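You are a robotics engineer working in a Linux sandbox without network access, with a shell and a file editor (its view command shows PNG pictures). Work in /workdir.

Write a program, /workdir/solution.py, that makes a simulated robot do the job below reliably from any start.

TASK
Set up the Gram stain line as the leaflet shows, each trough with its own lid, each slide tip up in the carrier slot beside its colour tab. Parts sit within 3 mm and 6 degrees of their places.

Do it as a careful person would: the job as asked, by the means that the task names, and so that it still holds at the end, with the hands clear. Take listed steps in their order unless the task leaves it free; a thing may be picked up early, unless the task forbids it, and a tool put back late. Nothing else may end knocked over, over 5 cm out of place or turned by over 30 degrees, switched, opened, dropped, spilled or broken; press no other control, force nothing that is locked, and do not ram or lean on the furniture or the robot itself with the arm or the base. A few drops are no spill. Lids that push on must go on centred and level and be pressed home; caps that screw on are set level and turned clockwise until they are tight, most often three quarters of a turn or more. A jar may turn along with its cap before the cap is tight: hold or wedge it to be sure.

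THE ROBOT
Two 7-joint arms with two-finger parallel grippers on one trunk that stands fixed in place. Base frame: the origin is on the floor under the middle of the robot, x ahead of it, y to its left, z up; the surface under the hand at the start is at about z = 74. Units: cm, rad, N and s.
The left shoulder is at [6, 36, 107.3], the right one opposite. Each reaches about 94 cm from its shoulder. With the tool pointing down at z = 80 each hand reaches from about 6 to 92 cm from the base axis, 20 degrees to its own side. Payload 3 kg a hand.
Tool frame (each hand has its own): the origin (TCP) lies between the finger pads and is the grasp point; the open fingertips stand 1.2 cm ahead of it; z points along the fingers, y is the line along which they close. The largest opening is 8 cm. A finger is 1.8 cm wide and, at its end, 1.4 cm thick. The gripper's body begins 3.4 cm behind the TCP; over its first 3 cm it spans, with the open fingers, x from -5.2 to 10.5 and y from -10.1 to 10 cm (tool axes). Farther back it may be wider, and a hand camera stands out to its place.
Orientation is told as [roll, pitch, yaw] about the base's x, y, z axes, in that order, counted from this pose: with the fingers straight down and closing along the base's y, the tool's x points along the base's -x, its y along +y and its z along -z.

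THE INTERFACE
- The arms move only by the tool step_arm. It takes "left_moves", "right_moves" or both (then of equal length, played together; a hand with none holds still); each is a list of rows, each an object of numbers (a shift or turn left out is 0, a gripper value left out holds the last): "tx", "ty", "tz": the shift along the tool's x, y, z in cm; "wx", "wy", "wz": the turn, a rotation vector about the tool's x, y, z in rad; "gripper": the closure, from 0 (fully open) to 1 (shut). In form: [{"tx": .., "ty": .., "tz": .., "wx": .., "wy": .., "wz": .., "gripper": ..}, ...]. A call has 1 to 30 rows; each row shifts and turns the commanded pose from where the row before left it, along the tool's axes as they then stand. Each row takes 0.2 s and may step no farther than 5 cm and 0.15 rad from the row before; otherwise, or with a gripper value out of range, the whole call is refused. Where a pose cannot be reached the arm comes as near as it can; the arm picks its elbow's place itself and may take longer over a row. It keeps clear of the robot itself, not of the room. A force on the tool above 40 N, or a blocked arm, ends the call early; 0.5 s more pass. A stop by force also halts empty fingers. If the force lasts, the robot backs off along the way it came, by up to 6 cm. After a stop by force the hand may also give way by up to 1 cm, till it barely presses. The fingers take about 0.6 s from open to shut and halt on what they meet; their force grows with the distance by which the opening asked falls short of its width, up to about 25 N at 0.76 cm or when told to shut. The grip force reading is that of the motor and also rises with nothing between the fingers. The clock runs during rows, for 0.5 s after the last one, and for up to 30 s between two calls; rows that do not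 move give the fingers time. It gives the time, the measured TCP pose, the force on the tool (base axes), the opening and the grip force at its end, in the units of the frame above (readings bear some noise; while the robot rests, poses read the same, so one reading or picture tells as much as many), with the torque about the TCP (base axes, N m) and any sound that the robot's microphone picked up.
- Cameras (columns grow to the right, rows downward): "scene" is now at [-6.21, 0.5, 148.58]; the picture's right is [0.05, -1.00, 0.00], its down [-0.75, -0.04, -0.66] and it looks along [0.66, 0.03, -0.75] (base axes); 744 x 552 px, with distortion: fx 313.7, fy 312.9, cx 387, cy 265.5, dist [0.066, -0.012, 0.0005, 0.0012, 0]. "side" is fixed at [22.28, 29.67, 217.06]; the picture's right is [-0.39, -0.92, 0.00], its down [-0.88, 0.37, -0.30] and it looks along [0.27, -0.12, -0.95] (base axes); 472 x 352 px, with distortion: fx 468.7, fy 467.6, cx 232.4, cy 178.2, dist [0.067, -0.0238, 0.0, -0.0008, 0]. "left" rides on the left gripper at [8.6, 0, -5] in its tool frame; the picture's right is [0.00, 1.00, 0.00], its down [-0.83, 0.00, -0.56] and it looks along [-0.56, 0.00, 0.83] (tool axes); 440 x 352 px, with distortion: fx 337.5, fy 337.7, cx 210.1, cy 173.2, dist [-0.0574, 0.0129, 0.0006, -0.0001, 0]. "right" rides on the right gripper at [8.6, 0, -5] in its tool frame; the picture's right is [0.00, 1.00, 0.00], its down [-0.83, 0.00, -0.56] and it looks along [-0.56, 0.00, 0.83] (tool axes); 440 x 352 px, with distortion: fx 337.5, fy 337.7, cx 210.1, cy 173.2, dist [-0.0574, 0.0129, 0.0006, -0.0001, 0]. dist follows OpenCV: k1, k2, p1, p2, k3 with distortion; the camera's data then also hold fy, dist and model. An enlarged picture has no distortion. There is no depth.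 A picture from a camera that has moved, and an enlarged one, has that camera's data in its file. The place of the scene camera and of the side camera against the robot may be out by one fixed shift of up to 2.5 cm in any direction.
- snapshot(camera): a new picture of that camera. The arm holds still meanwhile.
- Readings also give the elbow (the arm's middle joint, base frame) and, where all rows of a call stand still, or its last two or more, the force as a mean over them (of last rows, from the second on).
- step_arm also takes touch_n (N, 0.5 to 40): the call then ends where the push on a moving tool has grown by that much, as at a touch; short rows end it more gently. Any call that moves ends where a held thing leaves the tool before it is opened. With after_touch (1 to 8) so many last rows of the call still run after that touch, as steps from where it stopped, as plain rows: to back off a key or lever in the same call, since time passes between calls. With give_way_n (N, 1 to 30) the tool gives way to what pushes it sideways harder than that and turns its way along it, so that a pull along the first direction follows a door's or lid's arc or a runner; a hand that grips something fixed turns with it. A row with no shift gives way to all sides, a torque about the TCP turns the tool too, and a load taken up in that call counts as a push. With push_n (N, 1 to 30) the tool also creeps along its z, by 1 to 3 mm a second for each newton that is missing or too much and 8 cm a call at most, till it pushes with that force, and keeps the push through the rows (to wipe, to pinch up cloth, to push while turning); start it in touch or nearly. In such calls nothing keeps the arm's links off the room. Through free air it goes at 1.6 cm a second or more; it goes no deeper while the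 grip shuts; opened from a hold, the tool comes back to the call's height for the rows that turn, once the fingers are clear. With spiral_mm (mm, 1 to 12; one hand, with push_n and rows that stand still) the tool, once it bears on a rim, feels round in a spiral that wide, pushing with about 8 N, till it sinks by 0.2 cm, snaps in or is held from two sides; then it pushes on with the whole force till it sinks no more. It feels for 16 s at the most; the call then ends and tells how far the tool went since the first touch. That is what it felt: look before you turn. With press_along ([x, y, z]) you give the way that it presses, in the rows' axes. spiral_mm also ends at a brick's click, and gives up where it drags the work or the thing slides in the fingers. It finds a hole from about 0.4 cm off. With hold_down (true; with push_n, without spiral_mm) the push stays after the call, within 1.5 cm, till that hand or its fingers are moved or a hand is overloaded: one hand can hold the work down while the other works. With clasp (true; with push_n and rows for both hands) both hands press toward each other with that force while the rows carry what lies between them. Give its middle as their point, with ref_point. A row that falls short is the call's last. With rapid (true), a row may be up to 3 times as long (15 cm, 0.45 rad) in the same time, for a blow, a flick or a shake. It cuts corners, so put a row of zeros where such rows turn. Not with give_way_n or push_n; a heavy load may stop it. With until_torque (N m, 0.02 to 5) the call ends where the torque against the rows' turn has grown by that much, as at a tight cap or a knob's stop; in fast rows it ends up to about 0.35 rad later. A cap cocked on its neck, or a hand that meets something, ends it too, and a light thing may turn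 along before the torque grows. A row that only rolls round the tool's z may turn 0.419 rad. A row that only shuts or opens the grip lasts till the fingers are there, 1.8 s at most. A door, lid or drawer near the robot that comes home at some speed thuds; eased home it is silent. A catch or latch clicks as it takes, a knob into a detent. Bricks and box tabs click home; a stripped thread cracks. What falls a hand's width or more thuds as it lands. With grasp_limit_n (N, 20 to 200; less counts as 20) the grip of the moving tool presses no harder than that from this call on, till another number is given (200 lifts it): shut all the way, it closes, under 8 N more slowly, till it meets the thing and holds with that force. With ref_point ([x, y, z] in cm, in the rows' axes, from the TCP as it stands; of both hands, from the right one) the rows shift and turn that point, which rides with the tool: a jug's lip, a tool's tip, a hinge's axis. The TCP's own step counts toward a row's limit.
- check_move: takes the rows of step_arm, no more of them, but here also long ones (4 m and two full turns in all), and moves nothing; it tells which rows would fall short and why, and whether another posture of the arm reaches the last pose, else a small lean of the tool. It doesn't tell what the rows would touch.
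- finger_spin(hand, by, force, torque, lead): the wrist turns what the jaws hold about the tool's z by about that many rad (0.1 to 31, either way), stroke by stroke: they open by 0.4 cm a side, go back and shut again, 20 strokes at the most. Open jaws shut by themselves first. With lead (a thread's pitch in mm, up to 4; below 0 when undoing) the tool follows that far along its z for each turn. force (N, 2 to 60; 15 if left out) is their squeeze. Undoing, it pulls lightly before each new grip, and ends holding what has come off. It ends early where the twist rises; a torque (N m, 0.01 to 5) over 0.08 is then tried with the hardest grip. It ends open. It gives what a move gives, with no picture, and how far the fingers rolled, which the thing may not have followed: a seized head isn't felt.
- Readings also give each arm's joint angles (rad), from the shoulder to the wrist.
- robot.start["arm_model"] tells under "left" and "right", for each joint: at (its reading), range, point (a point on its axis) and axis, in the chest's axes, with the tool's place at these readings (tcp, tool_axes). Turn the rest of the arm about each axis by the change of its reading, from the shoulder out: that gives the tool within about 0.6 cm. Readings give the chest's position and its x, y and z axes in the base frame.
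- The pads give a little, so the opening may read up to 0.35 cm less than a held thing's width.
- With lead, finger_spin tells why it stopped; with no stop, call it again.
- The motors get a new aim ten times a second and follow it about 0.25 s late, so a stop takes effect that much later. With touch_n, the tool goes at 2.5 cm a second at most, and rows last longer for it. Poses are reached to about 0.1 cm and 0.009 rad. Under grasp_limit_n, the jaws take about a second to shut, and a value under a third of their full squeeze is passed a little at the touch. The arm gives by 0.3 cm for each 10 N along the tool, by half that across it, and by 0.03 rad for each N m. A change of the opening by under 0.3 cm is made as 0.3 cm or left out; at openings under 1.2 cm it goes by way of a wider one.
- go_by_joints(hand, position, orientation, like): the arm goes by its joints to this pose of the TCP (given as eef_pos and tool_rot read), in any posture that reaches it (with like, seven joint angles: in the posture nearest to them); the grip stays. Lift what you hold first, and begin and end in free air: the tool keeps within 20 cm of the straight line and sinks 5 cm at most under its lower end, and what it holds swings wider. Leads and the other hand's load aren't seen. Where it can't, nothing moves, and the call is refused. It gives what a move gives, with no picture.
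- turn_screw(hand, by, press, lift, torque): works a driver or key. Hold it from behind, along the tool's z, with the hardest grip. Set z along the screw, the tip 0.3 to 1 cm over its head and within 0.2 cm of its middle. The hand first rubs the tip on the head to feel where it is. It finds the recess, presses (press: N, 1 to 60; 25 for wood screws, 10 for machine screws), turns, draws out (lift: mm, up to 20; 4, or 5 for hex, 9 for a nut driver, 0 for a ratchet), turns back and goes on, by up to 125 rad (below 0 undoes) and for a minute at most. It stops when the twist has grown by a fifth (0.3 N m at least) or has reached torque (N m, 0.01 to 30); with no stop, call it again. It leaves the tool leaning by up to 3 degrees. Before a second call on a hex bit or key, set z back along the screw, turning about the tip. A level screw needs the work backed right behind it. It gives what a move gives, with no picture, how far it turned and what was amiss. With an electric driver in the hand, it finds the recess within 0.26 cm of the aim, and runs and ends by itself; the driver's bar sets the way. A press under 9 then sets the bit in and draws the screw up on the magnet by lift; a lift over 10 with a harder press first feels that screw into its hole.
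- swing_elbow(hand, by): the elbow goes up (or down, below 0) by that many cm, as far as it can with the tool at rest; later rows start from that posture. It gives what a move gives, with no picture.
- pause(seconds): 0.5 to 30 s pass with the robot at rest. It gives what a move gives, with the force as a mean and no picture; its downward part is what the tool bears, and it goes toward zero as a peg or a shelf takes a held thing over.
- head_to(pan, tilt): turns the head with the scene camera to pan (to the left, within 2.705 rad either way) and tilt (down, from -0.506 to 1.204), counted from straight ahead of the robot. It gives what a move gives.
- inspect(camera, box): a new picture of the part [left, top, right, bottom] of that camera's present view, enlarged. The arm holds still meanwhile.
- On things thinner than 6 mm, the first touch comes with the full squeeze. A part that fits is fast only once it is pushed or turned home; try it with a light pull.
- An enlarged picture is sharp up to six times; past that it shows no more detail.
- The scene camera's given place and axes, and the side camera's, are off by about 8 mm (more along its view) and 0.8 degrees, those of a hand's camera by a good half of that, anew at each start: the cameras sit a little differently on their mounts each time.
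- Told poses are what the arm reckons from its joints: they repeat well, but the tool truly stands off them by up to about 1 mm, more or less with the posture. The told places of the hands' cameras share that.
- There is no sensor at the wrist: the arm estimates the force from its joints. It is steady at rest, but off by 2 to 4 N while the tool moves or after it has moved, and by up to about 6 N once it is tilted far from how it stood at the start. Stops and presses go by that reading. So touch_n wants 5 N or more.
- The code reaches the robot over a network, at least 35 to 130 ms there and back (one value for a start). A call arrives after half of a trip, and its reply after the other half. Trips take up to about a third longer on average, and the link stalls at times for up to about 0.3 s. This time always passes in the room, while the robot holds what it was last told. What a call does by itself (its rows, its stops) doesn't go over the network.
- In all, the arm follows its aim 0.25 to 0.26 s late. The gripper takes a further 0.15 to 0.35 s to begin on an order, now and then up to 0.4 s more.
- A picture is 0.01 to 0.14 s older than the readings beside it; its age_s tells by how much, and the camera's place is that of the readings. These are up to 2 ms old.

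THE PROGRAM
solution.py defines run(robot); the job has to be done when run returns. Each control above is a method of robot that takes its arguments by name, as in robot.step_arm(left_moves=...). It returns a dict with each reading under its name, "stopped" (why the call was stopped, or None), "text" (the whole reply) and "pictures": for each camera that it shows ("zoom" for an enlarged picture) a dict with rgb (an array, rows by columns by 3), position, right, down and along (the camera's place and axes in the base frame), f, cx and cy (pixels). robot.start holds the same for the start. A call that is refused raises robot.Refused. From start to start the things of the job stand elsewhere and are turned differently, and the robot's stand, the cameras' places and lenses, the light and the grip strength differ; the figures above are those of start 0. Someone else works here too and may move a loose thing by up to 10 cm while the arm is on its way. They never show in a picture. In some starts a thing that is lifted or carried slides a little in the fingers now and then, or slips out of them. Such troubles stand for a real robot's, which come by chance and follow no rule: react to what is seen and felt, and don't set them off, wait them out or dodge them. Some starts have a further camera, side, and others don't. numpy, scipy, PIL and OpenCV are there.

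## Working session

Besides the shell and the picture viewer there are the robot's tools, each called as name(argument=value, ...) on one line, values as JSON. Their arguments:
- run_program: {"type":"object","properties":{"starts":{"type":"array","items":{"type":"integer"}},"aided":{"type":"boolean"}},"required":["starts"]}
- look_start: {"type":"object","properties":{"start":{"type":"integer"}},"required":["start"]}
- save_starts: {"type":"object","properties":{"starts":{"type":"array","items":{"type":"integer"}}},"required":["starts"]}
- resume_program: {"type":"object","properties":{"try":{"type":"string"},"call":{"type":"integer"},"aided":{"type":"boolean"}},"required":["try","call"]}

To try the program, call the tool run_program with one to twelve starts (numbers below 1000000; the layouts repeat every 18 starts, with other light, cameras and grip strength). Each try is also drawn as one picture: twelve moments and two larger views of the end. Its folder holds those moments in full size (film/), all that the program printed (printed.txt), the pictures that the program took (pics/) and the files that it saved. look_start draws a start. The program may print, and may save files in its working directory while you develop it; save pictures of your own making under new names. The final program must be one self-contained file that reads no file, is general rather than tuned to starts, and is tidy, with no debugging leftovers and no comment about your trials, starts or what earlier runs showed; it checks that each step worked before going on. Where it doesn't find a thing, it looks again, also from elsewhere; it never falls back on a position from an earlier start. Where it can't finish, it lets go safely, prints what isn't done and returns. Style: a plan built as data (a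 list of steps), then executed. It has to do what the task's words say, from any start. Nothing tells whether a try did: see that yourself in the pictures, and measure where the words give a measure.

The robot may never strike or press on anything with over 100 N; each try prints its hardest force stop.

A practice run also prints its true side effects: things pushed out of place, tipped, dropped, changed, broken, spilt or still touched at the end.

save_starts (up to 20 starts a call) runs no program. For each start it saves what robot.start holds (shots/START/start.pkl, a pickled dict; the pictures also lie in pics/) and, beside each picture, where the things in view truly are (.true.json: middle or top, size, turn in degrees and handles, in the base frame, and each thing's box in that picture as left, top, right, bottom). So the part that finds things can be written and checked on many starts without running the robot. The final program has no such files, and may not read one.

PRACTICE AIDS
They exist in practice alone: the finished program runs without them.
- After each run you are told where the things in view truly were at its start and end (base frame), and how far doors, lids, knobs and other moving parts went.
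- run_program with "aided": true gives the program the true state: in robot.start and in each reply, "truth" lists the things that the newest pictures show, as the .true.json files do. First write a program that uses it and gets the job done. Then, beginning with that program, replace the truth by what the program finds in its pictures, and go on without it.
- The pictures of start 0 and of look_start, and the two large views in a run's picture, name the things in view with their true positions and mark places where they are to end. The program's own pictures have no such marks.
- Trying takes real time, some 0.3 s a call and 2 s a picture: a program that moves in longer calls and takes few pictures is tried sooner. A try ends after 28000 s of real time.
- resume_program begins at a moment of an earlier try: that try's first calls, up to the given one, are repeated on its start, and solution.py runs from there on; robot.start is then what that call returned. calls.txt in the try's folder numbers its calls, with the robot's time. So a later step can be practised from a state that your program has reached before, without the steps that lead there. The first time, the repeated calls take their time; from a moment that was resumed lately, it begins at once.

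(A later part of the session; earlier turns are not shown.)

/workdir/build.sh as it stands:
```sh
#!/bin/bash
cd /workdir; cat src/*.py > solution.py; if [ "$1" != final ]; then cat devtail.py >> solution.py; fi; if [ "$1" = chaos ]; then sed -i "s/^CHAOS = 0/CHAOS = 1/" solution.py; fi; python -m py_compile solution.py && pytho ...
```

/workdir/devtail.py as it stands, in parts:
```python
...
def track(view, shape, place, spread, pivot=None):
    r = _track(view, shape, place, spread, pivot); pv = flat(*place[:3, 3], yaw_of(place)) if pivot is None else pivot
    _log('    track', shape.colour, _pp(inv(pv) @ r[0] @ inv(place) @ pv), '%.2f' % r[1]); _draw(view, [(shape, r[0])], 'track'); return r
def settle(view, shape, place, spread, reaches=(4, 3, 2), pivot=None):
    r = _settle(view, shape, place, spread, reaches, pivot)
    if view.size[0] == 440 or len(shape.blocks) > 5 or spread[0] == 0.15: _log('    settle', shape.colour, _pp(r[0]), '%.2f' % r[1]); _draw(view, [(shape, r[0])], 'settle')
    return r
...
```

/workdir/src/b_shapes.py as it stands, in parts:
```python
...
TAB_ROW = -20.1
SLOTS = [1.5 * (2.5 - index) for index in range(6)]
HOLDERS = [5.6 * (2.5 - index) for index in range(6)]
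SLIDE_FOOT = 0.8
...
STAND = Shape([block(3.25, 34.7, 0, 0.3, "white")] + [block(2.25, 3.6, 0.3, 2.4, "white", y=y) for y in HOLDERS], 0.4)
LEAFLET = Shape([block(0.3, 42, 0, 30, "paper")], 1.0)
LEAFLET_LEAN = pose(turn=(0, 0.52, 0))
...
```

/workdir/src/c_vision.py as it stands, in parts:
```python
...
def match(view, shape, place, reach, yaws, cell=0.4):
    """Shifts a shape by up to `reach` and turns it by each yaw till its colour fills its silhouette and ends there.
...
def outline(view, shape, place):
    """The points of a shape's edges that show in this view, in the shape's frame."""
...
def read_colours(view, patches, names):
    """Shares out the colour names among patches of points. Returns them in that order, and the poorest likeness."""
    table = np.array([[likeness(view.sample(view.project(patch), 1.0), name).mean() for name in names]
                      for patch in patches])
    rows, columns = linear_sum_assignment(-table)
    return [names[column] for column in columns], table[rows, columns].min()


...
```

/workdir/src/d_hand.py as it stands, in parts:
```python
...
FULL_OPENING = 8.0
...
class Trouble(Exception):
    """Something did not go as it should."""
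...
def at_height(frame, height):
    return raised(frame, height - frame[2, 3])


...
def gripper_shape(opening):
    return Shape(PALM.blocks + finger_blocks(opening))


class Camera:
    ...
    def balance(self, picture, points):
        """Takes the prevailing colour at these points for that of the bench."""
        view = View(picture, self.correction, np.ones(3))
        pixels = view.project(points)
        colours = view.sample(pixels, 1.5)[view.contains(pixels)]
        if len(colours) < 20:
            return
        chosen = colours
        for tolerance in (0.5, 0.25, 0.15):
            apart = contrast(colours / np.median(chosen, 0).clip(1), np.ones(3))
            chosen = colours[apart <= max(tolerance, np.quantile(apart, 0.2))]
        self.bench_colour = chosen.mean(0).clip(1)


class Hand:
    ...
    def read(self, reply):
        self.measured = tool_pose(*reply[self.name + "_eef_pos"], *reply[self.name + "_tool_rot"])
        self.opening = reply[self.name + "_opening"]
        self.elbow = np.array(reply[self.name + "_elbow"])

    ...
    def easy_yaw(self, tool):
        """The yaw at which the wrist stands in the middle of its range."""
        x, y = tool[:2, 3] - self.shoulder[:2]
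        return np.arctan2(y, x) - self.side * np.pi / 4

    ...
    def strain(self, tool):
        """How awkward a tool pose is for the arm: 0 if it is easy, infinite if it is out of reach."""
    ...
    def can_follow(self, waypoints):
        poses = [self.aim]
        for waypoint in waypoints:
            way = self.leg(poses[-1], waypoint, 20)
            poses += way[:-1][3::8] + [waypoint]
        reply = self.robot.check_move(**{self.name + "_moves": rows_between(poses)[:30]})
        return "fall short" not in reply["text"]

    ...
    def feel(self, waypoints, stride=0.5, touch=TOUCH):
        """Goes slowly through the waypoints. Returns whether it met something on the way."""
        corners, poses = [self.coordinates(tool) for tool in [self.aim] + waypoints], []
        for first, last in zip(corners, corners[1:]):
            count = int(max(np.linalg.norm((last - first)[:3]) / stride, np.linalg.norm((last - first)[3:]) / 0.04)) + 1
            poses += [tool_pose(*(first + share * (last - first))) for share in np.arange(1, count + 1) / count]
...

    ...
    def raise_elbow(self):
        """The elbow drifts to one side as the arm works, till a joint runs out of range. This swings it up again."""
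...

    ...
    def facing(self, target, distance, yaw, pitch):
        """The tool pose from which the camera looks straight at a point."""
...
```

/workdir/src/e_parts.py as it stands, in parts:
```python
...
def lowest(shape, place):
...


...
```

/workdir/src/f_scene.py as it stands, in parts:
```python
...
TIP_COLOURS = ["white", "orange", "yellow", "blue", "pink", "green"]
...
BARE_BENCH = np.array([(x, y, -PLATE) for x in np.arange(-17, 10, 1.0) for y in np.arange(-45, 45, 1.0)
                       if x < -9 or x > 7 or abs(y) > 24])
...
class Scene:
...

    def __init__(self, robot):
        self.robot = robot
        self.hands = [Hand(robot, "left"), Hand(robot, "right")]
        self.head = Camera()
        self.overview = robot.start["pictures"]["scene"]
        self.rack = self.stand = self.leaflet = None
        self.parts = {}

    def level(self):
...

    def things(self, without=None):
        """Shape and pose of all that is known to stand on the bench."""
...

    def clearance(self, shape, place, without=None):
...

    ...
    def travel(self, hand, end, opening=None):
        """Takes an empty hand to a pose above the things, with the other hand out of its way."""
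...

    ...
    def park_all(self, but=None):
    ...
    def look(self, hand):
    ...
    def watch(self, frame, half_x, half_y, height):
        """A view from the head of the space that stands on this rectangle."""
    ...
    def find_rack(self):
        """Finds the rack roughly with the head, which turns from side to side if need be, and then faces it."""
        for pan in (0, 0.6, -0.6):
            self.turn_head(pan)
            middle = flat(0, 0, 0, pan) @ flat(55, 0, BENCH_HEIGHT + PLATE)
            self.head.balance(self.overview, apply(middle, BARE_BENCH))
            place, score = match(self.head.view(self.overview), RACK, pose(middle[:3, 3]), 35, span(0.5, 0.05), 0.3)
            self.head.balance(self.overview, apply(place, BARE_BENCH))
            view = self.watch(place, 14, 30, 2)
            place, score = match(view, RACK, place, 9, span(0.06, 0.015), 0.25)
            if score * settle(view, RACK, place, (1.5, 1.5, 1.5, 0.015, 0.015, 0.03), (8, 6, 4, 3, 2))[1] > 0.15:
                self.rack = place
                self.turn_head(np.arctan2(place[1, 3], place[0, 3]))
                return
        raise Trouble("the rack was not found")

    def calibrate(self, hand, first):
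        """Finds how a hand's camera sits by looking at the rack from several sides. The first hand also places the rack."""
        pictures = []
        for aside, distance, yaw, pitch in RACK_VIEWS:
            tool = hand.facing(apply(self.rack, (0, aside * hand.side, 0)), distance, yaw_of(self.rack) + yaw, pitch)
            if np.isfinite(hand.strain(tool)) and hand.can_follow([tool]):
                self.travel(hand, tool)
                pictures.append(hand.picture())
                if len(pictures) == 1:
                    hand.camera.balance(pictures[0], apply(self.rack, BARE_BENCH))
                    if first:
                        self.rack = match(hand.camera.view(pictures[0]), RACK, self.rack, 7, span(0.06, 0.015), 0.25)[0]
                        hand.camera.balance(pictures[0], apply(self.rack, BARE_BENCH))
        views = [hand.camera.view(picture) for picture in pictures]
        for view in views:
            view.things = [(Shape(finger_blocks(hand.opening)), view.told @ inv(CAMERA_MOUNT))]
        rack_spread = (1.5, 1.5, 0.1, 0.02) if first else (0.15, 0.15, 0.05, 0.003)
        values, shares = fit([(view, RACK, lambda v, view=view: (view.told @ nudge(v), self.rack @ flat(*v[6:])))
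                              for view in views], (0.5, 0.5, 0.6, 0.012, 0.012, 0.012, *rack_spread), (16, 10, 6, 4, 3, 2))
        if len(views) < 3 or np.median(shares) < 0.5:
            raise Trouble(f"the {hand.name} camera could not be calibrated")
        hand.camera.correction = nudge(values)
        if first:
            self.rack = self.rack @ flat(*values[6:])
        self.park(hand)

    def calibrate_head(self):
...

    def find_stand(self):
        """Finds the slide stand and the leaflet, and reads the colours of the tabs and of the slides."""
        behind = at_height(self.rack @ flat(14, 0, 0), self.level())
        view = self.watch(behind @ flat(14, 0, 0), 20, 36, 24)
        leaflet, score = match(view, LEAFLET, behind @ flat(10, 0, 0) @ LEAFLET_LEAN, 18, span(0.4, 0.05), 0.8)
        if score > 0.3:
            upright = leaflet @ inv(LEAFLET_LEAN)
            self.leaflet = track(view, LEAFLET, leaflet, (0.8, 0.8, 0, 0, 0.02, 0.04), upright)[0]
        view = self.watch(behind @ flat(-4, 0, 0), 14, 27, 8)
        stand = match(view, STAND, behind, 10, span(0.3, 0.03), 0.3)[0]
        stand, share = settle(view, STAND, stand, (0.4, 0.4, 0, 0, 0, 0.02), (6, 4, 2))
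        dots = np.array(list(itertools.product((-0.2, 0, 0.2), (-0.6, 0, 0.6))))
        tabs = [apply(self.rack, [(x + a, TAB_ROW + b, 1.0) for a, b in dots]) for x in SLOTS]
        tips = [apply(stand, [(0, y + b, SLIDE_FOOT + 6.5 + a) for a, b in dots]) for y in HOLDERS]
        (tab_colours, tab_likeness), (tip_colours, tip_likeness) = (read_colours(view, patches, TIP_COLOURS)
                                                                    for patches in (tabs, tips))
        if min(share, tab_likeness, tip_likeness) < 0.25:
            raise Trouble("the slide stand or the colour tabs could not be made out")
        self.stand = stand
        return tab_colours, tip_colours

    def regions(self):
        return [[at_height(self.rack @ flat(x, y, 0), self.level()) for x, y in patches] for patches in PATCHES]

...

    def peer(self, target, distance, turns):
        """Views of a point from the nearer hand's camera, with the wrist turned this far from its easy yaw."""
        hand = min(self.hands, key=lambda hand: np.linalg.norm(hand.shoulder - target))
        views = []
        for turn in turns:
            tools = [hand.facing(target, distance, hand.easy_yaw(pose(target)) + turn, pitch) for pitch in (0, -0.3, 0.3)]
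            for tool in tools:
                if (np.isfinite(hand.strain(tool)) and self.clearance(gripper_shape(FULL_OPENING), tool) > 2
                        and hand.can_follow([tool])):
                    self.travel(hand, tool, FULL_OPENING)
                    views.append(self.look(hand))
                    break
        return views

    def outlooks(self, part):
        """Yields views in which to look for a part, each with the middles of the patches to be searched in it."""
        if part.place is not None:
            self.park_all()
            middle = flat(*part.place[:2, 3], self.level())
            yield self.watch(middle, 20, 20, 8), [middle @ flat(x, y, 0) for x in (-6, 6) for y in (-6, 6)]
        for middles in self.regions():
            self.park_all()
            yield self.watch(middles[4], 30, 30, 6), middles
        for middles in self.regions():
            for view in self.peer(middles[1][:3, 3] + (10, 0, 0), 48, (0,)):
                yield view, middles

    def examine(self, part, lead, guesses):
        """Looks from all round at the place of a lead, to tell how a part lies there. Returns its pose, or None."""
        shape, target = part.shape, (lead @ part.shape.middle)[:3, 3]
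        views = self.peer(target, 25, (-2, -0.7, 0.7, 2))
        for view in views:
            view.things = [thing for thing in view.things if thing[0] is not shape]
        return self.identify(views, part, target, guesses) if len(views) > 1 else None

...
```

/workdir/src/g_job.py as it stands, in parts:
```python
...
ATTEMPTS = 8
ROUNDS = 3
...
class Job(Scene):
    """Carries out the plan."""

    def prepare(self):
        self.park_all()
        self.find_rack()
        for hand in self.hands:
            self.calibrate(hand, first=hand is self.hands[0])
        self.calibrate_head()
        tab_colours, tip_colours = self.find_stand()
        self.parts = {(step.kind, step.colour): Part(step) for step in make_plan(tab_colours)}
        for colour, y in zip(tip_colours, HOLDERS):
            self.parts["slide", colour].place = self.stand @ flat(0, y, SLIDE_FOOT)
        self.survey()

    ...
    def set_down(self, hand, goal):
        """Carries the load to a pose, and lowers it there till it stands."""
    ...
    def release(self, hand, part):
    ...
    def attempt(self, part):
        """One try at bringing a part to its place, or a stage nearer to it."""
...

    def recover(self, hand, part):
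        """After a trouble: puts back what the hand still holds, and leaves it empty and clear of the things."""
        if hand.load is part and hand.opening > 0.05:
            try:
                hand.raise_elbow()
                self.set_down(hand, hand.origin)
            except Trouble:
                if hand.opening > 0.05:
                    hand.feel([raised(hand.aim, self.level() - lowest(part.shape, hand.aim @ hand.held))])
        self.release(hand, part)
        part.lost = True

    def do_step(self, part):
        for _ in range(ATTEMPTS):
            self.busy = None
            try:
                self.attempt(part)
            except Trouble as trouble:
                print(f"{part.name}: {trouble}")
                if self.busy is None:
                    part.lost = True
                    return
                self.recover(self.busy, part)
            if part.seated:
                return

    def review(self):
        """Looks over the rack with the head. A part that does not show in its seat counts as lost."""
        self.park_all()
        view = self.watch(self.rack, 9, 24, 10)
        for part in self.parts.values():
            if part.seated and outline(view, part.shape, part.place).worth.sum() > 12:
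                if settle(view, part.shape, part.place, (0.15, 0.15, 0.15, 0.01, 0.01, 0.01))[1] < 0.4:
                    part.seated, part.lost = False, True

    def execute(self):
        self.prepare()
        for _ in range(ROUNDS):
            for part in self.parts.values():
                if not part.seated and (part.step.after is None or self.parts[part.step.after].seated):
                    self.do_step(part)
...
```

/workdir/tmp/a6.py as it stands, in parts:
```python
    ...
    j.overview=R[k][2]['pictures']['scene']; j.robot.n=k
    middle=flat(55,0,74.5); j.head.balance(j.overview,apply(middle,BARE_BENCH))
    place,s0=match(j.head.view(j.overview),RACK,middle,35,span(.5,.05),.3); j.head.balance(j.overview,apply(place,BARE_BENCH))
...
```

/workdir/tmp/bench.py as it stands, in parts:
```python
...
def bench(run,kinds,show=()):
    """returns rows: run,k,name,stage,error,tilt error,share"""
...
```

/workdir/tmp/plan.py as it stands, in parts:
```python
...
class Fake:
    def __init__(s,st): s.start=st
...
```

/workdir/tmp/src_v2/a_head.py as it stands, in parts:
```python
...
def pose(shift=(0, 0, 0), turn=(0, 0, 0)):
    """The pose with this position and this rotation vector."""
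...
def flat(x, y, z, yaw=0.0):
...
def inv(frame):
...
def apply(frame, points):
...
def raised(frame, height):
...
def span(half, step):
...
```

View /workdir/tmp/m0.png

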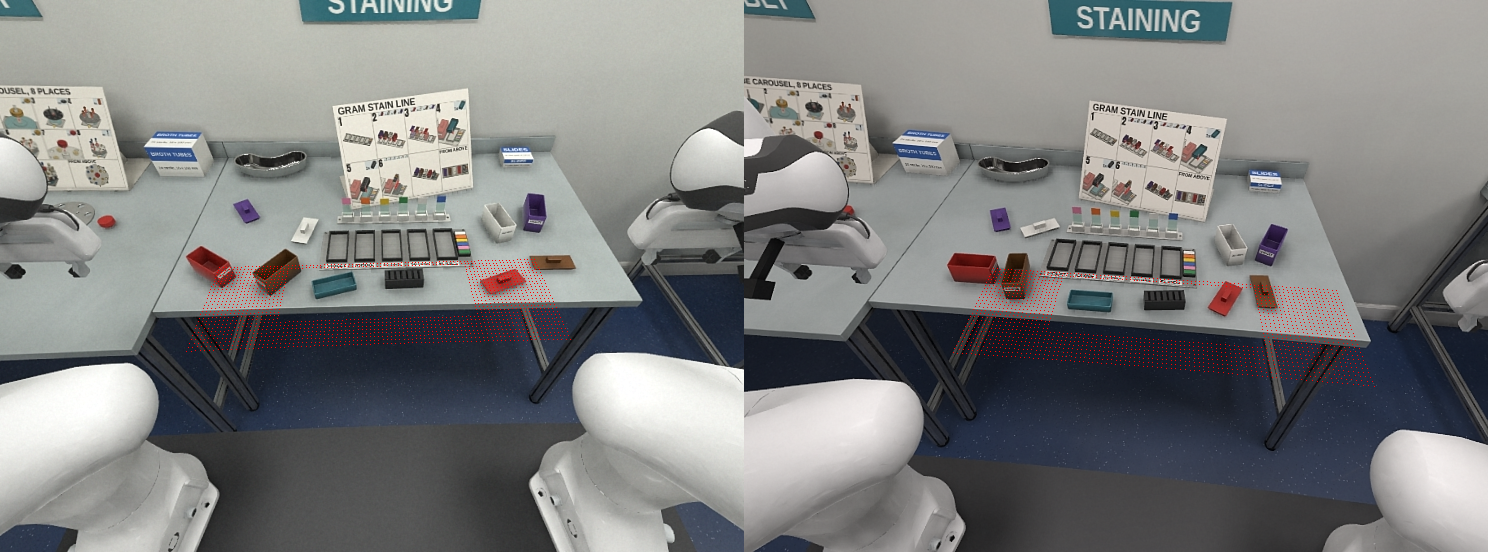

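```bash
cd /workdir && python - <<'E'
import re
p='src/d_hand.py'; s=open(p).read()
s=s.replace('''        """Takes the prevailing colour at these points for that of the bench."""''','''        """Takes the prevailing light colour at these points for that of the bench."""''')
s=s.replace('''        chosen = colours
''','''        chosen = colours[colours.sum(1) >= np.median(colours.sum(1))]
''')
open(p,'w').write(s)
p='src/f_scene.py'; s=open(p).read()
s=s.replace("self.head.balance(self.overview, apply(middle, BARE_BENCH))","self.head.balance(self.overview, apply(middle @ flat(10, 0, 0), BARE_BENCH))")
open(p,'w').write(s)
E
sed -i 's/apply(middle,BARE_BENCH)/apply(middle@flat(10,0,0),BARE_BENCH)/' tmp/a6.py; ./py tmp/a6.py; cat tmp/bench.py | head -80
```

```text
010_start3 0.46 0.60 0.95 [54.75 -4.5  74.5 ] [53.535 -4.437 76.102] [-0.094, 0.885]
010_start4 0.45 0.52 0.97 [62.25 -5.1  74.5 ] [60.61  -4.941 76.4  ] [-0.031, 0.859]
010_start5 0.36 0.34 0.92 [70.1  -4.45 74.5 ] [67.786 -4.222 77.145] [-0.035, 0.824]
010_start6 0.58 0.46 0.90 [69.75 11.45 74.5 ] [70.731 11.68  73.653] [0.086, 0.791]
010_start7 0.48 0.55 0.95 [53.2   5.45 74.5 ] [51.815  5.324 76.115] [0.047, 0.923]
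010_start8 0.39 0.47 0.94 [43.6 -0.6 74.5] [42.099 -0.626 76.655] [0.019, 0.988]
010_start9 0.50 0.56 0.94 [61.35 12.65 74.5 ] [59.933 12.266 76.075] [0.175, 0.867]
010_start10 0.53 0.59 0.98 [61.05 -2.7  74.5 ] [59.899 -2.819 75.875] [0.002, 0.833]
010_start11 0.60 0.69 0.94 [59.85  0.   74.5 ] [59.039 -0.008 75.471] [-0.009, 0.852]
010_start12 0.42 0.41 0.95 [61.35 -5.1  74.5 ] [59.124 -4.906 77.061] [-0.124, 0.848]
010_start13 0.52 0.56 0.94 [65.55 -5.4  74.5 ] [64.125 -5.357 76.168] [-0.028, 0.827]
010_start14 0.55 0.71 0.92 [62.85 11.15 74.5 ] [62.673 11.099 74.709] [0.112, 0.859]
"""offline benchmark on recorded hand-camera pictures"""
from dev import *
setup(globals())
RUNS=sorted(os.path.basename(f)[6:-4] for f in glob.glob('/workdir/tmp/cases_*.pkl'))
TN=lambda p:{'trough':p.step.colour+' stain trough','lid':p.step.colour+' trough lid','drip pan':'drip pan','carrier':'slide carrier','slide':p.step.colour+'-tipped slide'}[p.step.kind]
def centre(p,pl): return apply(pl,(p.shape.lows.min(0)+p.shape.highs.max(0))/2*[0,0,1])
class Fake:
    start=start(0)
    def snapshot(s,camera): return {'pictures':{camera:s.pic}}
def job(run):
    j=Job(Fake()); d=pickle.load(open(f'/workdir/tmp/prep_{run}.pkl','rb')); j.rack,j.stand,j.leaflet=d['rack'],d['stand'],d['leaflet']; j.overview=d['ov']
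    for c,(a,b) in zip((j.hands[0].camera,j.hands[1].camera,j.head),d['cams']): c.correction,c.bench_colour=a,b
    j.parts={(s.kind,s.colour):Part(s) for s in make_plan([k[1] for k in d['parts'] if k[0]=='slide'])}
    for k,p in j.parts.items(): p.place=d['parts'][k]; p.first=p.place
    return j
def true_pose(p,t): return flat(*t['centre'][:2],t['centre'][2]-centre(p,np.eye(4))[2],np.radians(t['yaw']+90))
def walk(run):
    j=job(run)
    for c in pickle.load(open(f'/workdir/tmp/cases_{run}.pkl','rb')):
        hand=j.hands[c['hand']=='right']; hand.opening=c['opening']; j.robot.pic=c['pic']; part=j.parts[c['key']]
        for p in j.parts.values():
            t=[t for t in c['truth'] if t['name']==TN(p)]
            if p is not part and t and not t[0].get('tilt',0)>5 and (p.place is None or np.linalg.norm(centre(p,p.place)-t[0]['centre'])>0.6):
                p.place=true_pose(p,t[0]); g=j.rack@p.step.seat; p.seated=np.linalg.norm(p.place[:3,3]-g[:3,3])<0.5
                if p.seated: p.place=g
        yield j,hand,part,c
def bench(run,kinds,show=()):
    """returns rows: run,k,name,stage,error,tilt error,share"""
    global track,fit
    rows=[]; ims=[]; rng=np.random.default_rng(1); f0=fit; last={}
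    def spy(sights,*a,**k):
        r=f0(sights,*a,**k); last['s']=max(last.get('s',0),r[1][0]); last['v']=sights[0][0]; return r
    fit=spy
    for j,hand,part,c in walk(run):
        k,stage,t=c['k'],c['stage'],c['t']; last.clear(); note=''
        if part.step.kind not in kinds or t is None or (t.get('tilt') or 0)>10: continue
        g=j.goal(part) if not part.is_slide or j.parts[part.step.after].place is not None else None
        try:
            if stage=='hover':
                hand.load=None
                if not part.is_slide:
                    pl=true_pose(part,t)@flat(*rng.normal(0,.15,2),0,rng.normal(0,.02))
                    part.place=at_height(pl,j.level()) if pl[2,3]<j.level()+.3 else pl
                elif part.place is None: part.place=part.first
                pl=part.place=j.measure(j.look(hand),part)
            elif stage=='grip':
                if part.place is None or np.linalg.norm(centre(part,part.place)-t['centre'])>1.5: continue
                tool=camera_pose(c['pic'])@inv(CAMERA_MOUNT); gr=min(part.kind.grips,key=lambda g:np.abs((part.place@g.tcp-tool)[:3]*[5,5,5,1]).sum()); j.take_up(hand,part,gr); pl=hand.origin
            elif stage=='hold':
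                if hand.load is not part: continue
                j.check_hold(hand); pl=hand.aim@hand.held
            else:
                hand.load=None; part.place=g; truly=np.linalg.norm(centre(part,g)-t['centre'])<.45
                part.seated=False; j.inspect_seat(j.look(hand),part); pl=part.place
                if part.seated!=truly: note='WRONG %s'%part.seated
            rows.append((run,k,part.name,stage,centre(part,pl)-t['centre'],np.degrees(tilt_of(pl))-(t.get('tilt') or 0),last.get('s',-1),note))
        except Trouble as tr: rows.append((run,k,part.name,stage,np.zeros(3),0,last.get('s',-1),str(tr))); pl=part.place if part.place is not None else hand.aim@hand.held
        if k in show: ims.append(draw(last['v'],[(part.shape,pl)],1,1.3,flip=True))
    fit=f0
    return rows,ims
def one(a): return bench(*a)
if __name__=='__main__':
    from multiprocessing import Pool
    kinds=[k.replace('pan','drip pan') for k in sys.argv[1].split(',')]
    if len(sys.argv)>2:
        want={}
        for a in sys.argv[2:]: r,k=a.split(':'); want.setdefault([x for x in RUNS if x.endswith('start'+r) or x==r][0],[]).extend(map(int,k.split(',')))
        with Pool(2) as P: res=P.map(one,[(r,kinds,ks) for r,ks in want.items()])
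        cat(sum((r[1] for r in res),[]),cols=3); sys.exit()
    with Pool(2) as P: rows=sum((r[0] for r in P.map(one,[(r,kinds) for r in RUNS],1)),[])
    for kind in kinds:
        for stage in ('hover','grip','hold','seat'):
            R=[r for r in rows if r[2].endswith(kind) and r[3]==stage]
            if not R: continue
            e=np.array([r[4] for r in R]); h=np.hypot(e[:,0],e[:,1]); s=np.array([r[6] for r in R]); s=s[s>=0]
            print('%-8s %-5s n%3d xy %.2f %.2f %.2f z %+.2f %.2f tilt %.1f share %.2f %.2f %.2f'%(kind,stage,len(R),np.median(h),np.quantile(h,.9),h.max(),e[:,2].mean(),np.abs(e[:,2]).max(),max(abs(r[5]) for r in R),s.min(),np.quantile(s,.1),np.median(s)),
              ' '.join('%s:%d%s'%(r[0].split('start')[1],r[1],'('+r[7][:12]+')' if r[7] else '') for r in R if r[7] or np.hypot(*r[4][:2])>.27 or abs(r[4][2])>.3 or abs(r[5])>1.8)[:170])
```

```bash
cd /workdir && python - <<'E'
p='src/f_scene.py'; s=open(p).read()
s=s.replace("RACK, self.rack, 7, span","RACK, self.rack, 9, span")
old=s[s.index('    def find_stand(self):'):s.index('    def regions(self):')]
new='''    def find_leaflet(self):
        """Finds the leaflet, so that the hands can keep clear of it."""
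        behind = at_height(self.rack @ flat(24, 0, 0), self.level())
        view = self.watch(behind @ flat(4, 0, 0), 20, 36, 24)
        leaflet, score = match(view, LEAFLET, behind @ LEAFLET_LEAN, 18, span(0.4, 0.05), 0.8)
        if score > 0.3:
            self.leaflet = track(view, LEAFLET, leaflet, (0.8, 0.8, 0, 0, 0.02, 0.04), leaflet @ inv(LEAFLET_LEAN))[0]

    def find_stand(self):
        """Finds the slide stand, with the head or else with a hand. Returns the colours of the tabs and of the slides."""
        behind = at_height(self.rack @ flat(14, 0, 0), self.level())
        dots = np.array(list(itertools.product((-0.2, 0, 0.2), (-0.6, 0, 0.6))))
        tabs = [apply(self.rack, [(x + a, TAB_ROW + b, 1.0) for a, b in dots]) for x in SLOTS]
        for view in itertools.chain([self.watch(behind @ flat(-4, 0, 0), 14, 27, 8)],
                                    self.peer(apply(behind, (-6, -3, 2)), 48, (-0.6, 0.6, 0))):
            stand = match(view, STAND, behind, 10, span(0.3, 0.03), 0.3)[0]
            stand, share = settle(view, STAND, stand, (0.4, 0.4, 0, 0, 0, 0.02), (6, 4, 2))
            tips = [apply(stand, [(0, y + b, SLIDE_FOOT + 6.5 + a) for a, b in dots]) for y in HOLDERS]
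            colours, likenesses = zip(*(read_colours(view, patches, TIP_COLOURS) for patches in (tabs, tips)))
            if min(share, *likenesses) > 0.25:
                self.stand = stand
                return colours
        raise Trouble("the slide stand or the colour tabs could not be made out")

'''
s=s.replace(old,new)
old=s[s.index('    def peer(self'):s.index('    def outlooks(self')]
new='''    def peer(self, target, distance, turns):
        """Yields views of a point from the nearer hand's camera, with the wrist turned this far from its easy yaw."""
        hand = min(self.hands, key=lambda hand: np.linalg.norm(hand.shoulder - target))
        for turn in turns:
            tools = [hand.facing(target, distance, hand.easy_yaw(pose(target)) + turn, pitch) for pitch in (0, -0.3, 0.3)]
            for tool in tools:
                if (np.isfinite(hand.strain(tool)) and self.clearance(gripper_shape(FULL_OPENING), tool) > 2
                        and hand.can_follow([tool])):
                    self.travel(hand, tool, FULL_OPENING)
                    yield self.look(hand)
                    break

'''
s=s.replace(old,new)
s=s.replace("views = self.peer(target, 25, (-2, -0.7, 0.7, 2))","views = list(self.peer(target, 25, (-2, -0.7, 0.7, 2)))")
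open(p,'w').write(s)
p='src/g_job.py'; s=open(p).read()
s=s.replace('''    def prepare(self):
''','''    def __init__(self, robot):
        super().__init__(robot)
        self.troubles = (Trouble, robot.Refused)
        self.busy = None

    def prepare(self):
        """Calibrates the cameras, draws up the plan and finds the parts."""
''')
s=s.replace('''        self.calibrate_head()
''','''        self.calibrate_head()
        self.find_leaflet()
''')
old=s[s.index('    def recover(self'):]
new='''    def recover(self, hand, part):
        """After a trouble: puts back what the hand still holds, and leaves it empty and clear of the things."""
        part.lost = True
        try:
            if hand.load is part and hand.opening > 0.05:
                hand.raise_elbow()
                self.set_down(hand, hand.origin)
        except self.troubles:
            if hand.opening > 0.05:
                hand.feel([raised(hand.aim, self.level() - lowest(part.shape, hand.aim @ hand.held))])
        finally:
            self.release(hand, part)

    def do_step(self, part):
        for _ in range(ATTEMPTS):
            self.busy = None
            try:
                self.attempt(part)
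            except self.troubles as trouble:
                print(f"{part.name}: {trouble}")
                if self.busy is None:
                    part.lost = True
                    return
                self.recover(self.busy, part)
            if part.seated:
                return

    def review(self):
        """Looks over the rack with the head. A part that does not show in its seat counts as lost."""
        self.park_all()
        view = self.watch(self.rack, 9, 24, 10)
        for part in self.parts.values():
            if part.seated and outline(view, part.shape, part.place).worth.sum() > 12:
                if settle(view, part.shape, part.place, (0.15, 0.15, 0.15, 0.01, 0.01, 0.01))[1] < 0.4:
                    part.seated, part.lost = False, True

    def missing(self):
        return [part.name for part in self.parts.values() if not part.seated] if self.parts else ["every step"]

    def execute(self):
        """Goes through the plan, and again for the steps that have failed."""
        for _ in range(ROUNDS):
            try:
                if not self.parts:
                    self.prepare()
                for part in self.parts.values():
                    if not part.seated and (part.step.after is None or self.parts[part.step.after].seated):
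                        self.do_step(part)
                self.review()
            except self.troubles as trouble:
                print(f"Interrupted: {trouble}")
            if not self.missing():
                return


def run(robot):
    job = Job(robot)
    job.execute()
    print("Not done: " + ", ".join(job.missing()) if job.missing() else "The stain line is set up.")
'''
s=s.replace(old,new)
open(p,'w').write(s)
E
cat tmp/replay.py; sed -i 's/^class Fake:/class Fake:\n    Refused=KeyError/' tmp/bench.py; grep -n "class \|Refused" tmp/plan.py tmp/replay.py; ./build.sh chaos
```

```text
"""replays the recorded calls of a run while they match in kind"""
from dev import *
class Replay:
    class Refused(Exception): pass
    def __init__(s,run,upto=None):
        s.R=rec(run); s.start=s.R[0][2]; s.n=0
    def __getattr__(s,name):
        def call(**kw):
            for k in range(s.n+1,len(s.R)):
                if s.R[k][0]==name: s.n=k; return s.R[k][2]
            raise EOFError
        return call
tmp/plan.py:5:class Fake:
tmp/replay.py:3:class Replay:
tmp/replay.py:4:    class Refused(Exception): pass
```

run_program(starts=[15,16,17,18,24,26], aided=true)

```text
start 15: the program ran to its end; ended at 686 s after 353 calls; force stops 0; side effects: none; picture: runs/011_start15/film.png
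truly, at the start (base frame, cm): purple stain trough middle [59.4, -36.3, 77.0], turned -103.0 degrees; purple trough lid middle [52.9, 47.0, 75.3], turned -38.0 degrees; brown stain trough middle [42.5, 36.1, 77.0], turned -79.0 degrees; brown trough lid middle [43.9, -42.0, 75.3], turned -122.0 degrees; white stain trough middle [56.7, -26.6, 77.0], turned -67.0 degrees; white trough lid middle [57.6, 34.1, 75.3], turned -117.0 degrees; red stain trough middle [39.8, 48.2, 77.0], turned -32.0 degrees; red trough lid middle [40.0, -24.6, 75.3], turned 18.0 degrees; drip pan middle [36.3, 16.2, 75.1], turned -21.0 degrees; slide carrier middle [38.0, -9.0, 75.7], turned 24.0 degrees; green-tipped slide middle [62.5, 1.2, 78.6], turned -90.0 degrees; pink-tipped slide middle [62.5, 18.0, 78.6], turned -90.0 degrees; blue-tipped slide middle [62.6, -10.0, 78.6], turned -90.0 degrees; yellow-tipped slide middle [62.2, 6.8, 78.6], turned -90.0 degrees; orange-tipped slide middle [62.5, 12.4, 78.6], turned -90.0 degrees; white-tipped slide middle [62.3, -4.4, 78.6], turned -90.0 degrees
truly, at the end (base frame, cm): purple stain trough middle [50.2, 20.3, 77.5], turned -90.0 degrees; purple trough lid middle [50.1, 20.2, 81.1], turned -90.0 degrees; brown stain trough middle [50.2, 12.7, 77.5], turned -90.0 degrees; brown trough lid middle [50.2, 12.7, 81.1], turned -90.0 degrees; white stain trough middle [50.3, 5.1, 77.5], turned -90.0 degrees; white trough lid middle [50.2, 5.1, 81.1], turned -90.0 degrees; red stain trough middle [50.2, -2.5, 77.5], turned -90.0 degrees; red trough lid middle [50.2, -2.5, 81.1], turned 90.0 degrees; drip pan middle [50.2, -10.0, 75.6], turned -90.0 degrees; slide carrier middle [50.2, -10.0, 76.6], turned 91.0 degrees; green-tipped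 slide middle [62.5, 1.2, 78.6], turned -90.0 degrees; pink-tipped slide middle [62.5, 18.0, 78.6], turned -90.0 degrees; blue-tipped slide middle [62.6, -10.0, 78.6], turned -90.0 degrees; yellow-tipped slide middle [62.2, 6.8, 78.6], turned -90.0 degrees; orange-tipped slide middle [62.5, 12.4, 78.6], turned -90.0 degrees; white-tipped slide middle [62.3, -4.4, 78.6], turned -90.0 degrees
brown trough: the hand met something on its way down
white trough: dropped on purpose
brown lid: dropped on purpose
white lid: dropped on purpose
white lid: it has moved from where it was
black carrier: dropped on purpose
The stain line is set up.
clock 685.8 real 1338 calls 353

start 16: the program ran to its end; ended at 1097 s after 516 calls; force stops 0; side effects: none; picture: runs/011_start16/film.png
truly, at the start (base frame, cm): purple stain trough middle [65.2, -50.8, 77.0], turned 109.0 degrees; purple trough lid middle [62.8, 36.1, 75.3], turned -34.0 degrees; brown stain trough middle [42.4, 20.5, 77.0], turned 156.0 degrees; brown trough lid middle [44.9, -51.5, 75.3], turned -67.0 degrees; white stain trough middle [59.0, -37.6, 77.0], turned 166.0 degrees; white trough lid middle [60.4, 21.6, 75.3], turned 90.0 degrees; red stain trough middle [44.7, 36.1, 77.0], turned 67.0 degrees; red trough lid middle [45.1, -33.7, 75.3], turned -96.0 degrees; drip pan middle [40.7, 5.9, 75.1], turned 10.0 degrees; slide carrier middle [42.7, -17.0, 75.7], turned 1.0 degrees; green-tipped slide middle [67.5, -8.8, 78.6], turned -90.0 degrees; pink-tipped slide middle [67.5, 8.0, 78.6], turned -90.0 degrees; blue-tipped slide middle [67.5, -20.0, 78.6], turned -90.0 degrees; yellow-tipped slide middle [67.3, -3.2, 78.6], turned -90.0 degrees; orange-tipped slide middle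 [67.5, 2.4, 78.6], turned -90.0 degrees; white-tipped slide middle [67.3, -14.4, 78.6], turned -90.0 degrees
truly, at the end (base frame, cm): purple stain trough middle [55.2, 10.4, 77.5], turned 90.0 degrees; purple trough lid middle [55.2, 10.4, 81.1], turned -90.0 degrees; brown stain trough middle [21.4, 4.4, 7.0], turned -9.0 degrees; brown trough lid middle [44.9, -51.5, 75.3], turned -67.0 degrees; white stain trough middle [55.1, -5.0, 77.5], turned -90.0 degrees; white trough lid middle [55.1, -5.0, 81.1], turned 90.0 degrees; red stain trough middle [55.2, -12.5, 77.5], turned 90.0 degrees; red trough lid middle [45.5, -27.2, 76.1], turned -82.0 degrees; drip pan middle [55.2, -20.1, 75.6], turned -90.0 degrees; slide carrier middle [55.1, -20.1, 76.6], turned -90.0 degrees; green-tipped slide middle [67.5, -8.8, 78.6], turned -90.0 degrees; pink-tipped slide middle [67.5, 8.0, 78.6], turned -90.0 degrees; blue-tipped slide middle [67.5, -20.0, 78.6], turned -90.0 degrees; yellow-tipped slide middle [67.3, -3.2, 78.6], turned -90.0 degrees; orange-tipped slide middle [67.5, 2.4, 78.6], turned -90.0 degrees; white-tipped slide middle [67.3, -14.4, 78.6], turned -90.0 degrees
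purple trough: dropped on purpose
brown trough: dropped on purpose
brown trough: it was not found
red trough: dropped on purpose
red trough: the fingers did not close on it
purple lid: it is not where it was
white lid: it slipped out of the left hand
red lid: dropped on purpose
teal drip pan: dropped on purpose
black carrier: dropped on purpose
brown trough: it was not found
brown trough: it was not found
Not done: brown trough, brown lid
clock 1096.7 real 2177 calls 516

start 17: the program ran to its end; ended at 900 s after 409 calls; force stops 0; side effects: gs carrier on the floor; picture: runs/011_start17/film.png
truly, at the start (base frame, cm): purple stain trough middle [59.6, -43.0, 77.0], turned -170.0 degrees; purple trough lid middle [72.3, 43.6, 75.3], turned 118.0 degrees; brown stain trough middle [49.8, 30.3, 77.0], turned -122.0 degrees; brown trough lid middle [48.4, -34.0, 75.3], turned -107.0 degrees; white stain trough middle [66.2, -25.1, 77.0], turned -120.0 degrees; white trough lid middle [74.8, 31.4, 75.3], turned -94.0 degrees; red stain trough middle [54.1, 45.7, 77.0], turned 144.0 degrees; red trough lid middle [48.8, -21.0, 75.3], turned -76.0 degrees; drip pan middle [45.9, 16.6, 75.1], turned -75.0 degrees; slide carrier middle [45.1, -3.6, 75.7], turned -11.0 degrees; green-tipped slide middle [72.5, 1.2, 78.6], turned -90.0 degrees; pink-tipped slide middle [72.5, 18.0, 78.6], turned -90.0 degrees; blue-tipped slide middle [72.6, -10.0, 78.6], turned -90.0 degrees; yellow-tipped slide middle [72.2, 6.8, 78.6], turned -90.0 degrees; orange-tipped slide middle [72.5, 12.4, 78.6], turned -90.0 degrees; white-tipped slide middle [72.3, -4.4, 78.6], turned -90.0 degrees
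truly, at the end (base frame, cm): purple stain trough middle [60.2, 20.4, 77.5], turned 90.0 degrees; purple trough lid middle [60.1, 20.4, 81.1], turned 90.0 degrees; brown stain trough middle [60.2, 12.7, 77.5], turned -90.0 degrees; brown trough lid middle [60.2, 12.7, 81.1], turned -90.0 degrees; white stain trough middle [60.2, 5.1, 77.5], turned -90.0 degrees; white trough lid middle [60.3, 5.1, 81.1], turned -90.0 degrees; red stain trough middle [60.3, -2.5, 77.5], turned 90.0 degrees; red trough lid middle [60.3, -2.5, 81.1], turned -89.0 degrees; drip pan middle [60.1, -10.1, 75.6], turned 90.0 degrees; slide carrier middle [27.1, -7.9, 1.8], turned 163.0 degrees; green-tipped slide middle [72.5, 1.2, 78.6], turned -90.0 degrees; pink-tipped slide middle [72.5, 18.0, 78.6], turned -90.0 degrees; blue-tipped slide middle [72.6, -10.0, 78.6], turned -90.0 degrees; yellow-tipped slide middle [72.2, 6.8, 78.6], turned -90.0 degrees; orange-tipped slide middle [72.5, 12.4, 78.6], turned -90.0 degrees; white-tipped slide middle [72.3, -4.4, 78.6], turned -90.0 degrees
brown trough: dropped on purpose
red trough: the hand met something on its way down
red trough: dropped on purpose
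teal drip pan: dropped on purpose
black carrier: dropped on purpose
black carrier: no hand can take it to its place
black carrier: it was not found
black carrier: no hand can take it to its place
Not done: black carrier, white slide, orange slide, yellow slide, blue slide, pink slide, green slide
clock 898.6 real 1649 calls 409

start 18: the program ran to its end; ended at 1353 s after 625 calls; force stops 0; side effects: none; picture: runs/011_start18/film.png
truly, at the start (base frame, cm): purple stain trough middle [70.2, -30.5, 77.0], turned 160.0 degrees; purple trough lid middle [74.0, 47.6, 75.3], turned -179.0 degrees; brown stain trough middle [47.3, 33.7, 77.0], turned -166.0 degrees; brown trough lid middle [52.3, -38.5, 75.3], turned 76.0 degrees; white stain trough middle [72.2, -17.1, 77.0], turned -51.0 degrees; white trough lid middle [59.9, 39.0, 75.3], turned 178.0 degrees; red stain trough middle [54.3, 52.5, 77.0], turned 35.0 degrees; red trough lid middle [50.9, -17.0, 75.3], turned 80.0 degrees; drip pan middle [45.9, 21.6, 75.1], turned -75.0 degrees; slide carrier middle [45.6, 10.3, 75.7], turned -177.0 degrees; green-tipped slide middle [72.5, 6.2, 78.6], turned -90.0 degrees; pink-tipped slide middle [72.5, 23.0, 78.6], turned -90.0 degrees; blue-tipped slide middle [72.5, -5.0, 78.6], turned -90.0 degrees; yellow-tipped slide middle [72.2, 11.8, 78.6], turned -90.0 degrees; orange-tipped slide middle [72.5, 17.4, 78.6], turned -90.0 degrees; white-tipped slide middle [72.3, 0.6, 78.6], turned -90.0 degrees
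truly, at the end (base frame, cm): purple stain trough middle [60.2, 25.3, 77.5], turned -90.0 degrees; purple trough lid middle [60.2, 25.3, 81.1], turned -90.0 degrees; brown stain trough middle [60.1, 17.7, 77.5], turned -90.0 degrees; brown trough lid middle [60.1, 17.8, 81.1], turned 90.0 degrees; white stain trough middle [60.3, 10.1, 77.5], turned -90.0 degrees; white trough lid middle [60.3, 10.1, 81.1], turned -90.0 degrees; red stain trough middle [60.3, 2.5, 77.5], turned 90.0 degrees; red trough lid middle [60.3, 2.6, 81.1], turned 90.0 degrees; drip pan middle [60.1, -5.0, 75.6], turned -90.0 degrees; slide carrier middle [60.2, -5.1, 76.6], turned 90.0 degrees; green-tipped slide middle [72.5, 6.2, 78.6], turned -90.0 degrees; pink-tipped slide middle [72.5, 23.0, 78.6], turned -90.0 degrees; blue-tipped slide middle [72.5, -5.0, 78.6], turned -90.0 degrees; yellow-tipped slide middle [72.2, 11.8, 78.6], turned -90.0 degrees; orange-tipped slide middle [72.5, 17.4, 78.6], turned -90.0 degrees; white-tipped slide middle [72.3, 0.6, 78.6], turned -90.0 degrees
purple trough: dropped on purpose
purple trough: the right arm was stopped or fell short (None)
brown trough: the right arm was stopped or fell short (None)
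red trough: dropped on purpose
white lid: dropped on purpose
red lid: dropped on purpose
black carrier: dropped on purpose
brown trough: dropped on purpose
brown trough: the right arm was stopped or fell short (None)
solution.py:1559: UserWarning: Gimbal lock detected. Setting third angle to zero since it is not possible to uniquely determine all angles.
  _log(name, *[x.name for x in a if hasattr(x, 'name')], show(self, r, *a) if show else '', '(%.1fs)' % (_tm.process_time() - t)); return r
brown trough: the right arm was stopped or fell short (None)
brown trough: the right arm was stopped or fell short (None)
purple lid: dropped on purpose
brown lid: dropped on purpose
The stain line is set up.
clock 1352.6 real 2336 calls 625

start 24: the program ran to its end; ended at 4649 s after 1978 calls; force stops 0; side effects: none; picture: runs/011_start24/film.png
truly, at the start (base frame, cm): purple stain trough middle [78.1, -32.7, 77.0], turned 65.0 degrees; purple trough lid middle [84.1, 47.6, 75.3], turned 116.0 degrees; brown stain trough middle [59.0, 34.4, 77.0], turned -82.0 degrees; brown trough lid middle [62.3, -28.6, 75.3], turned -87.0 degrees; white stain trough middle [76.9, -21.2, 77.0], turned -74.0 degrees; white trough lid middle [81.4, 34.5, 75.3], turned 33.0 degrees; red stain trough middle [60.5, 45.8, 77.0], turned -180.0 degrees; red trough lid middle [58.8, -19.0, 75.3], turned -118.0 degrees; drip pan middle [54.2, 14.7, 75.1], turned 0.0 degrees; slide carrier middle [55.7, -3.5, 75.7], turned 7.0 degrees; green-tipped slide middle [82.5, 6.2, 78.6], turned -90.0 degrees; pink-tipped slide middle [82.5, 23.0, 78.6], turned -90.0 degrees; blue-tipped slide middle [82.5, -5.0, 78.6], turned -90.0 degrees; yellow-tipped slide middle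 [82.2, 11.8, 78.6], turned -90.0 degrees; orange-tipped slide middle [82.5, 17.4, 78.6], turned -90.0 degrees; white-tipped slide middle [82.3, 0.6, 78.6], turned -90.0 degrees
truly, at the end (base frame, cm): purple stain trough middle [70.1, 25.3, 77.5], turned 90.0 degrees; purple trough lid middle [70.1, 25.3, 81.1], turned 90.0 degrees; brown stain trough middle [70.1, 17.7, 77.5], turned -90.0 degrees; brown trough lid middle [70.1, 17.8, 81.1], turned -90.0 degrees; white stain trough middle [69.6, -0.7, 78.1], turned 82.0 degrees; white trough lid middle [81.4, 34.5, 75.3], turned 33.0 degrees; red stain trough middle [60.8, 46.3, 77.0], turned -180.0 degrees; red trough lid middle [58.8, -19.0, 75.3], turned -118.0 degrees; drip pan middle [54.7, 15.0, 75.1], turned 14.0 degrees; slide carrier middle [55.7, -3.5, 75.7], turned 7.0 degrees; green-tipped slide middle [82.5, 6.2, 78.6], turned -90.0 degrees; pink-tipped slide middle [82.5, 23.0, 78.6], turned -90.0 degrees; blue-tipped slide middle [82.5, -5.0, 78.6], turned -90.0 degrees; yellow-tipped slide middle [82.2, 11.8, 78.6], turned -90.0 degrees; orange-tipped slide middle [82.5, 17.4, 78.6], turned -90.0 degrees; white-tipped slide middle [82.3, 0.6, 78.6], turned -90.0 degrees
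e its place
red trough: it met something above its place
red trough: it met something above its place
red trough: it met something above its place
red trough: it met something above its place
red trough: it met something above its place
red trough: it met something above its place
red trough: it met something above its place
brown lid: it has moved from where it was
teal drip pan: it met something above its place
teal drip pan: it met something above its place
teal drip pan: it met something above its place
teal drip pan: it met something above its place
teal drip pan: it met something above its place
teal drip pan: it met something above its place
teal drip pan: it met something above its place
teal drip pan: it met something above its place
white trough: it was not found
red trough: it met something above its place
red trough: it met something above its place
red trough: it met something above its place
red trough: it met something above its place
red trough: it met something above its place
red trough: it met something above its place
red trough: it met something above its place
red trough: it met something above its place
teal drip pan: it met something above its place
teal drip pan: it met something above its place
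teal drip pan: it met something above its place
teal drip pan: it met something above its place
teal drip pan: it met something above its place
teal drip pan: it met something above its place
teal drip pan: it met something above its place
teal drip pan: it met something above its place
white trough: it was not found
red trough: it met something above its place
red trough: it met something above its place
red trough: it met something above its place
red trough: it met something above its place
red trough: it met something above its place
red trough: it met something above its place
red trough: it met something above its place
red trough: it met something above its place
teal drip pan: it met something above its place
teal drip pan: it met something above its place
teal drip pan: it met something above its place
teal drip pan: it met something above its place
teal drip pan: it met something above its place
teal drip pan: it met something above its place
teal drip pan: it met something above its place
teal drip pan: it met something above its place
Not done: white trough, red trough, white lid, red lid, teal drip pan, black carrier, white slide, orange slide, yellow slide, blue slide, pink slide, green slide
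clock 4648.8 real 7152 calls 1978

start 26: the program ran to its end; ended at 580 s after 322 calls; force stops 0; side effects: gs trough red is still touched; picture: runs/011_start26/film.png
truly, at the start (base frame, cm): purple stain trough middle [50.5, -41.2, 77.0], turned -45.0 degrees; purple trough lid middle [58.2, 39.2, 75.3], turned 50.0 degrees; brown stain trough middle [28.6, 28.8, 77.0], turned 32.0 degrees; brown trough lid middle [37.1, -41.1, 75.3], turned -5.0 degrees; white stain trough middle [47.4, -28.8, 77.0], turned -98.0 degrees; white trough lid middle [48.8, 27.9, 75.3], turned -105.0 degrees; red stain trough middle [30.6, 39.7, 77.0], turned -80.0 degrees; red trough lid middle [27.8, -28.9, 75.3], turned 124.0 degrees; drip pan middle [25.7, -1.2, 75.1], turned -51.0 degrees; slide carrier middle [27.1, -13.8, 75.7], turned 10.0 degrees; green-tipped slide middle [52.5, -3.8, 78.6], turned -90.0 degrees; pink-tipped slide middle [52.5, 13.0, 78.6], turned -90.0 degrees; blue-tipped slide middle [52.6, -15.0, 78.6], turned -90.0 degrees; yellow-tipped slide middle [52.3, 1.8, 78.6], turned -90.0 degrees; orange-tipped slide middle [52.5, 7.4, 78.6], turned -90.0 degrees; white-tipped slide middle [52.3, -9.4, 78.6], turned -90.0 degrees
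truly, at the end (base frame, cm): purple stain trough middle [40.2, 15.3, 77.5], turned 90.0 degrees; purple trough lid middle [58.2, 39.2, 75.3], turned 50.0 degrees; brown stain trough middle [40.2, 7.7, 77.5], turned -90.0 degrees; brown trough lid middle [37.1, -41.1, 75.3], turned -5.0 degrees; white stain trough middle [40.2, 0.1, 77.5], turned -90.0 degrees; white trough lid middle [48.8, 27.9, 75.3], turned -105.0 degrees; red stain trough middle [27.1, 29.9, 77.7], turned 172.0 degrees; red trough lid middle [27.8, -28.9, 75.3], turned 124.0 degrees; drip pan middle [25.7, -1.2, 75.1], turned -51.0 degrees; slide carrier middle [27.1, -13.8, 75.7], turned 10.0 degrees; green-tipped slide middle [52.5, -3.8, 78.6], turned -90.0 degrees; pink-tipped slide middle [52.5, 13.0, 78.6], turned -90.0 degrees; blue-tipped slide middle [52.6, -15.0, 78.6], turned -90.0 degrees; yellow-tipped slide middle [52.3, 1.8, 78.6], turned -90.0 degrees; orange-tipped slide middle [52.5, 7.4, 78.6], turned -90.0 degrees; white-tipped slide middle [52.3, -9.4, 78.6], turned -90.0 degrees
purple trough: dropped on purpose
brown trough: dropped on purpose
white trough: dropped on purpose
red trough: dropped on purpose
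red trough: the right arm was stopped or fell short (None)
Interrupted: the right arm was stopped or fell short (None)
red trough: the right arm was stopped or fell short (None)
purple lid: the right arm was stopped or fell short (None)
brown lid: the right arm was stopped or fell short (None)
Interrupted: the right arm was stopped or fell short (None)
red trough: the right arm was stopped or fell short (None)
purple lid: the right arm was stopped or fell short (None)
brown lid: the right arm was stopped or fell short (None)
white lid: the right arm was stopped or fell short (None)
teal drip pan: the right arm was stopped or fell short (None)
Interrupted: the right arm was stopped or fell short (None)
Not done: red trough, purple lid, brown lid, white lid, red lid, teal drip pan, black carrier, white slide, orange slide, yellow slide, blue slide, pink slide, green slide
clock 579.9 real 1263 calls 322
```

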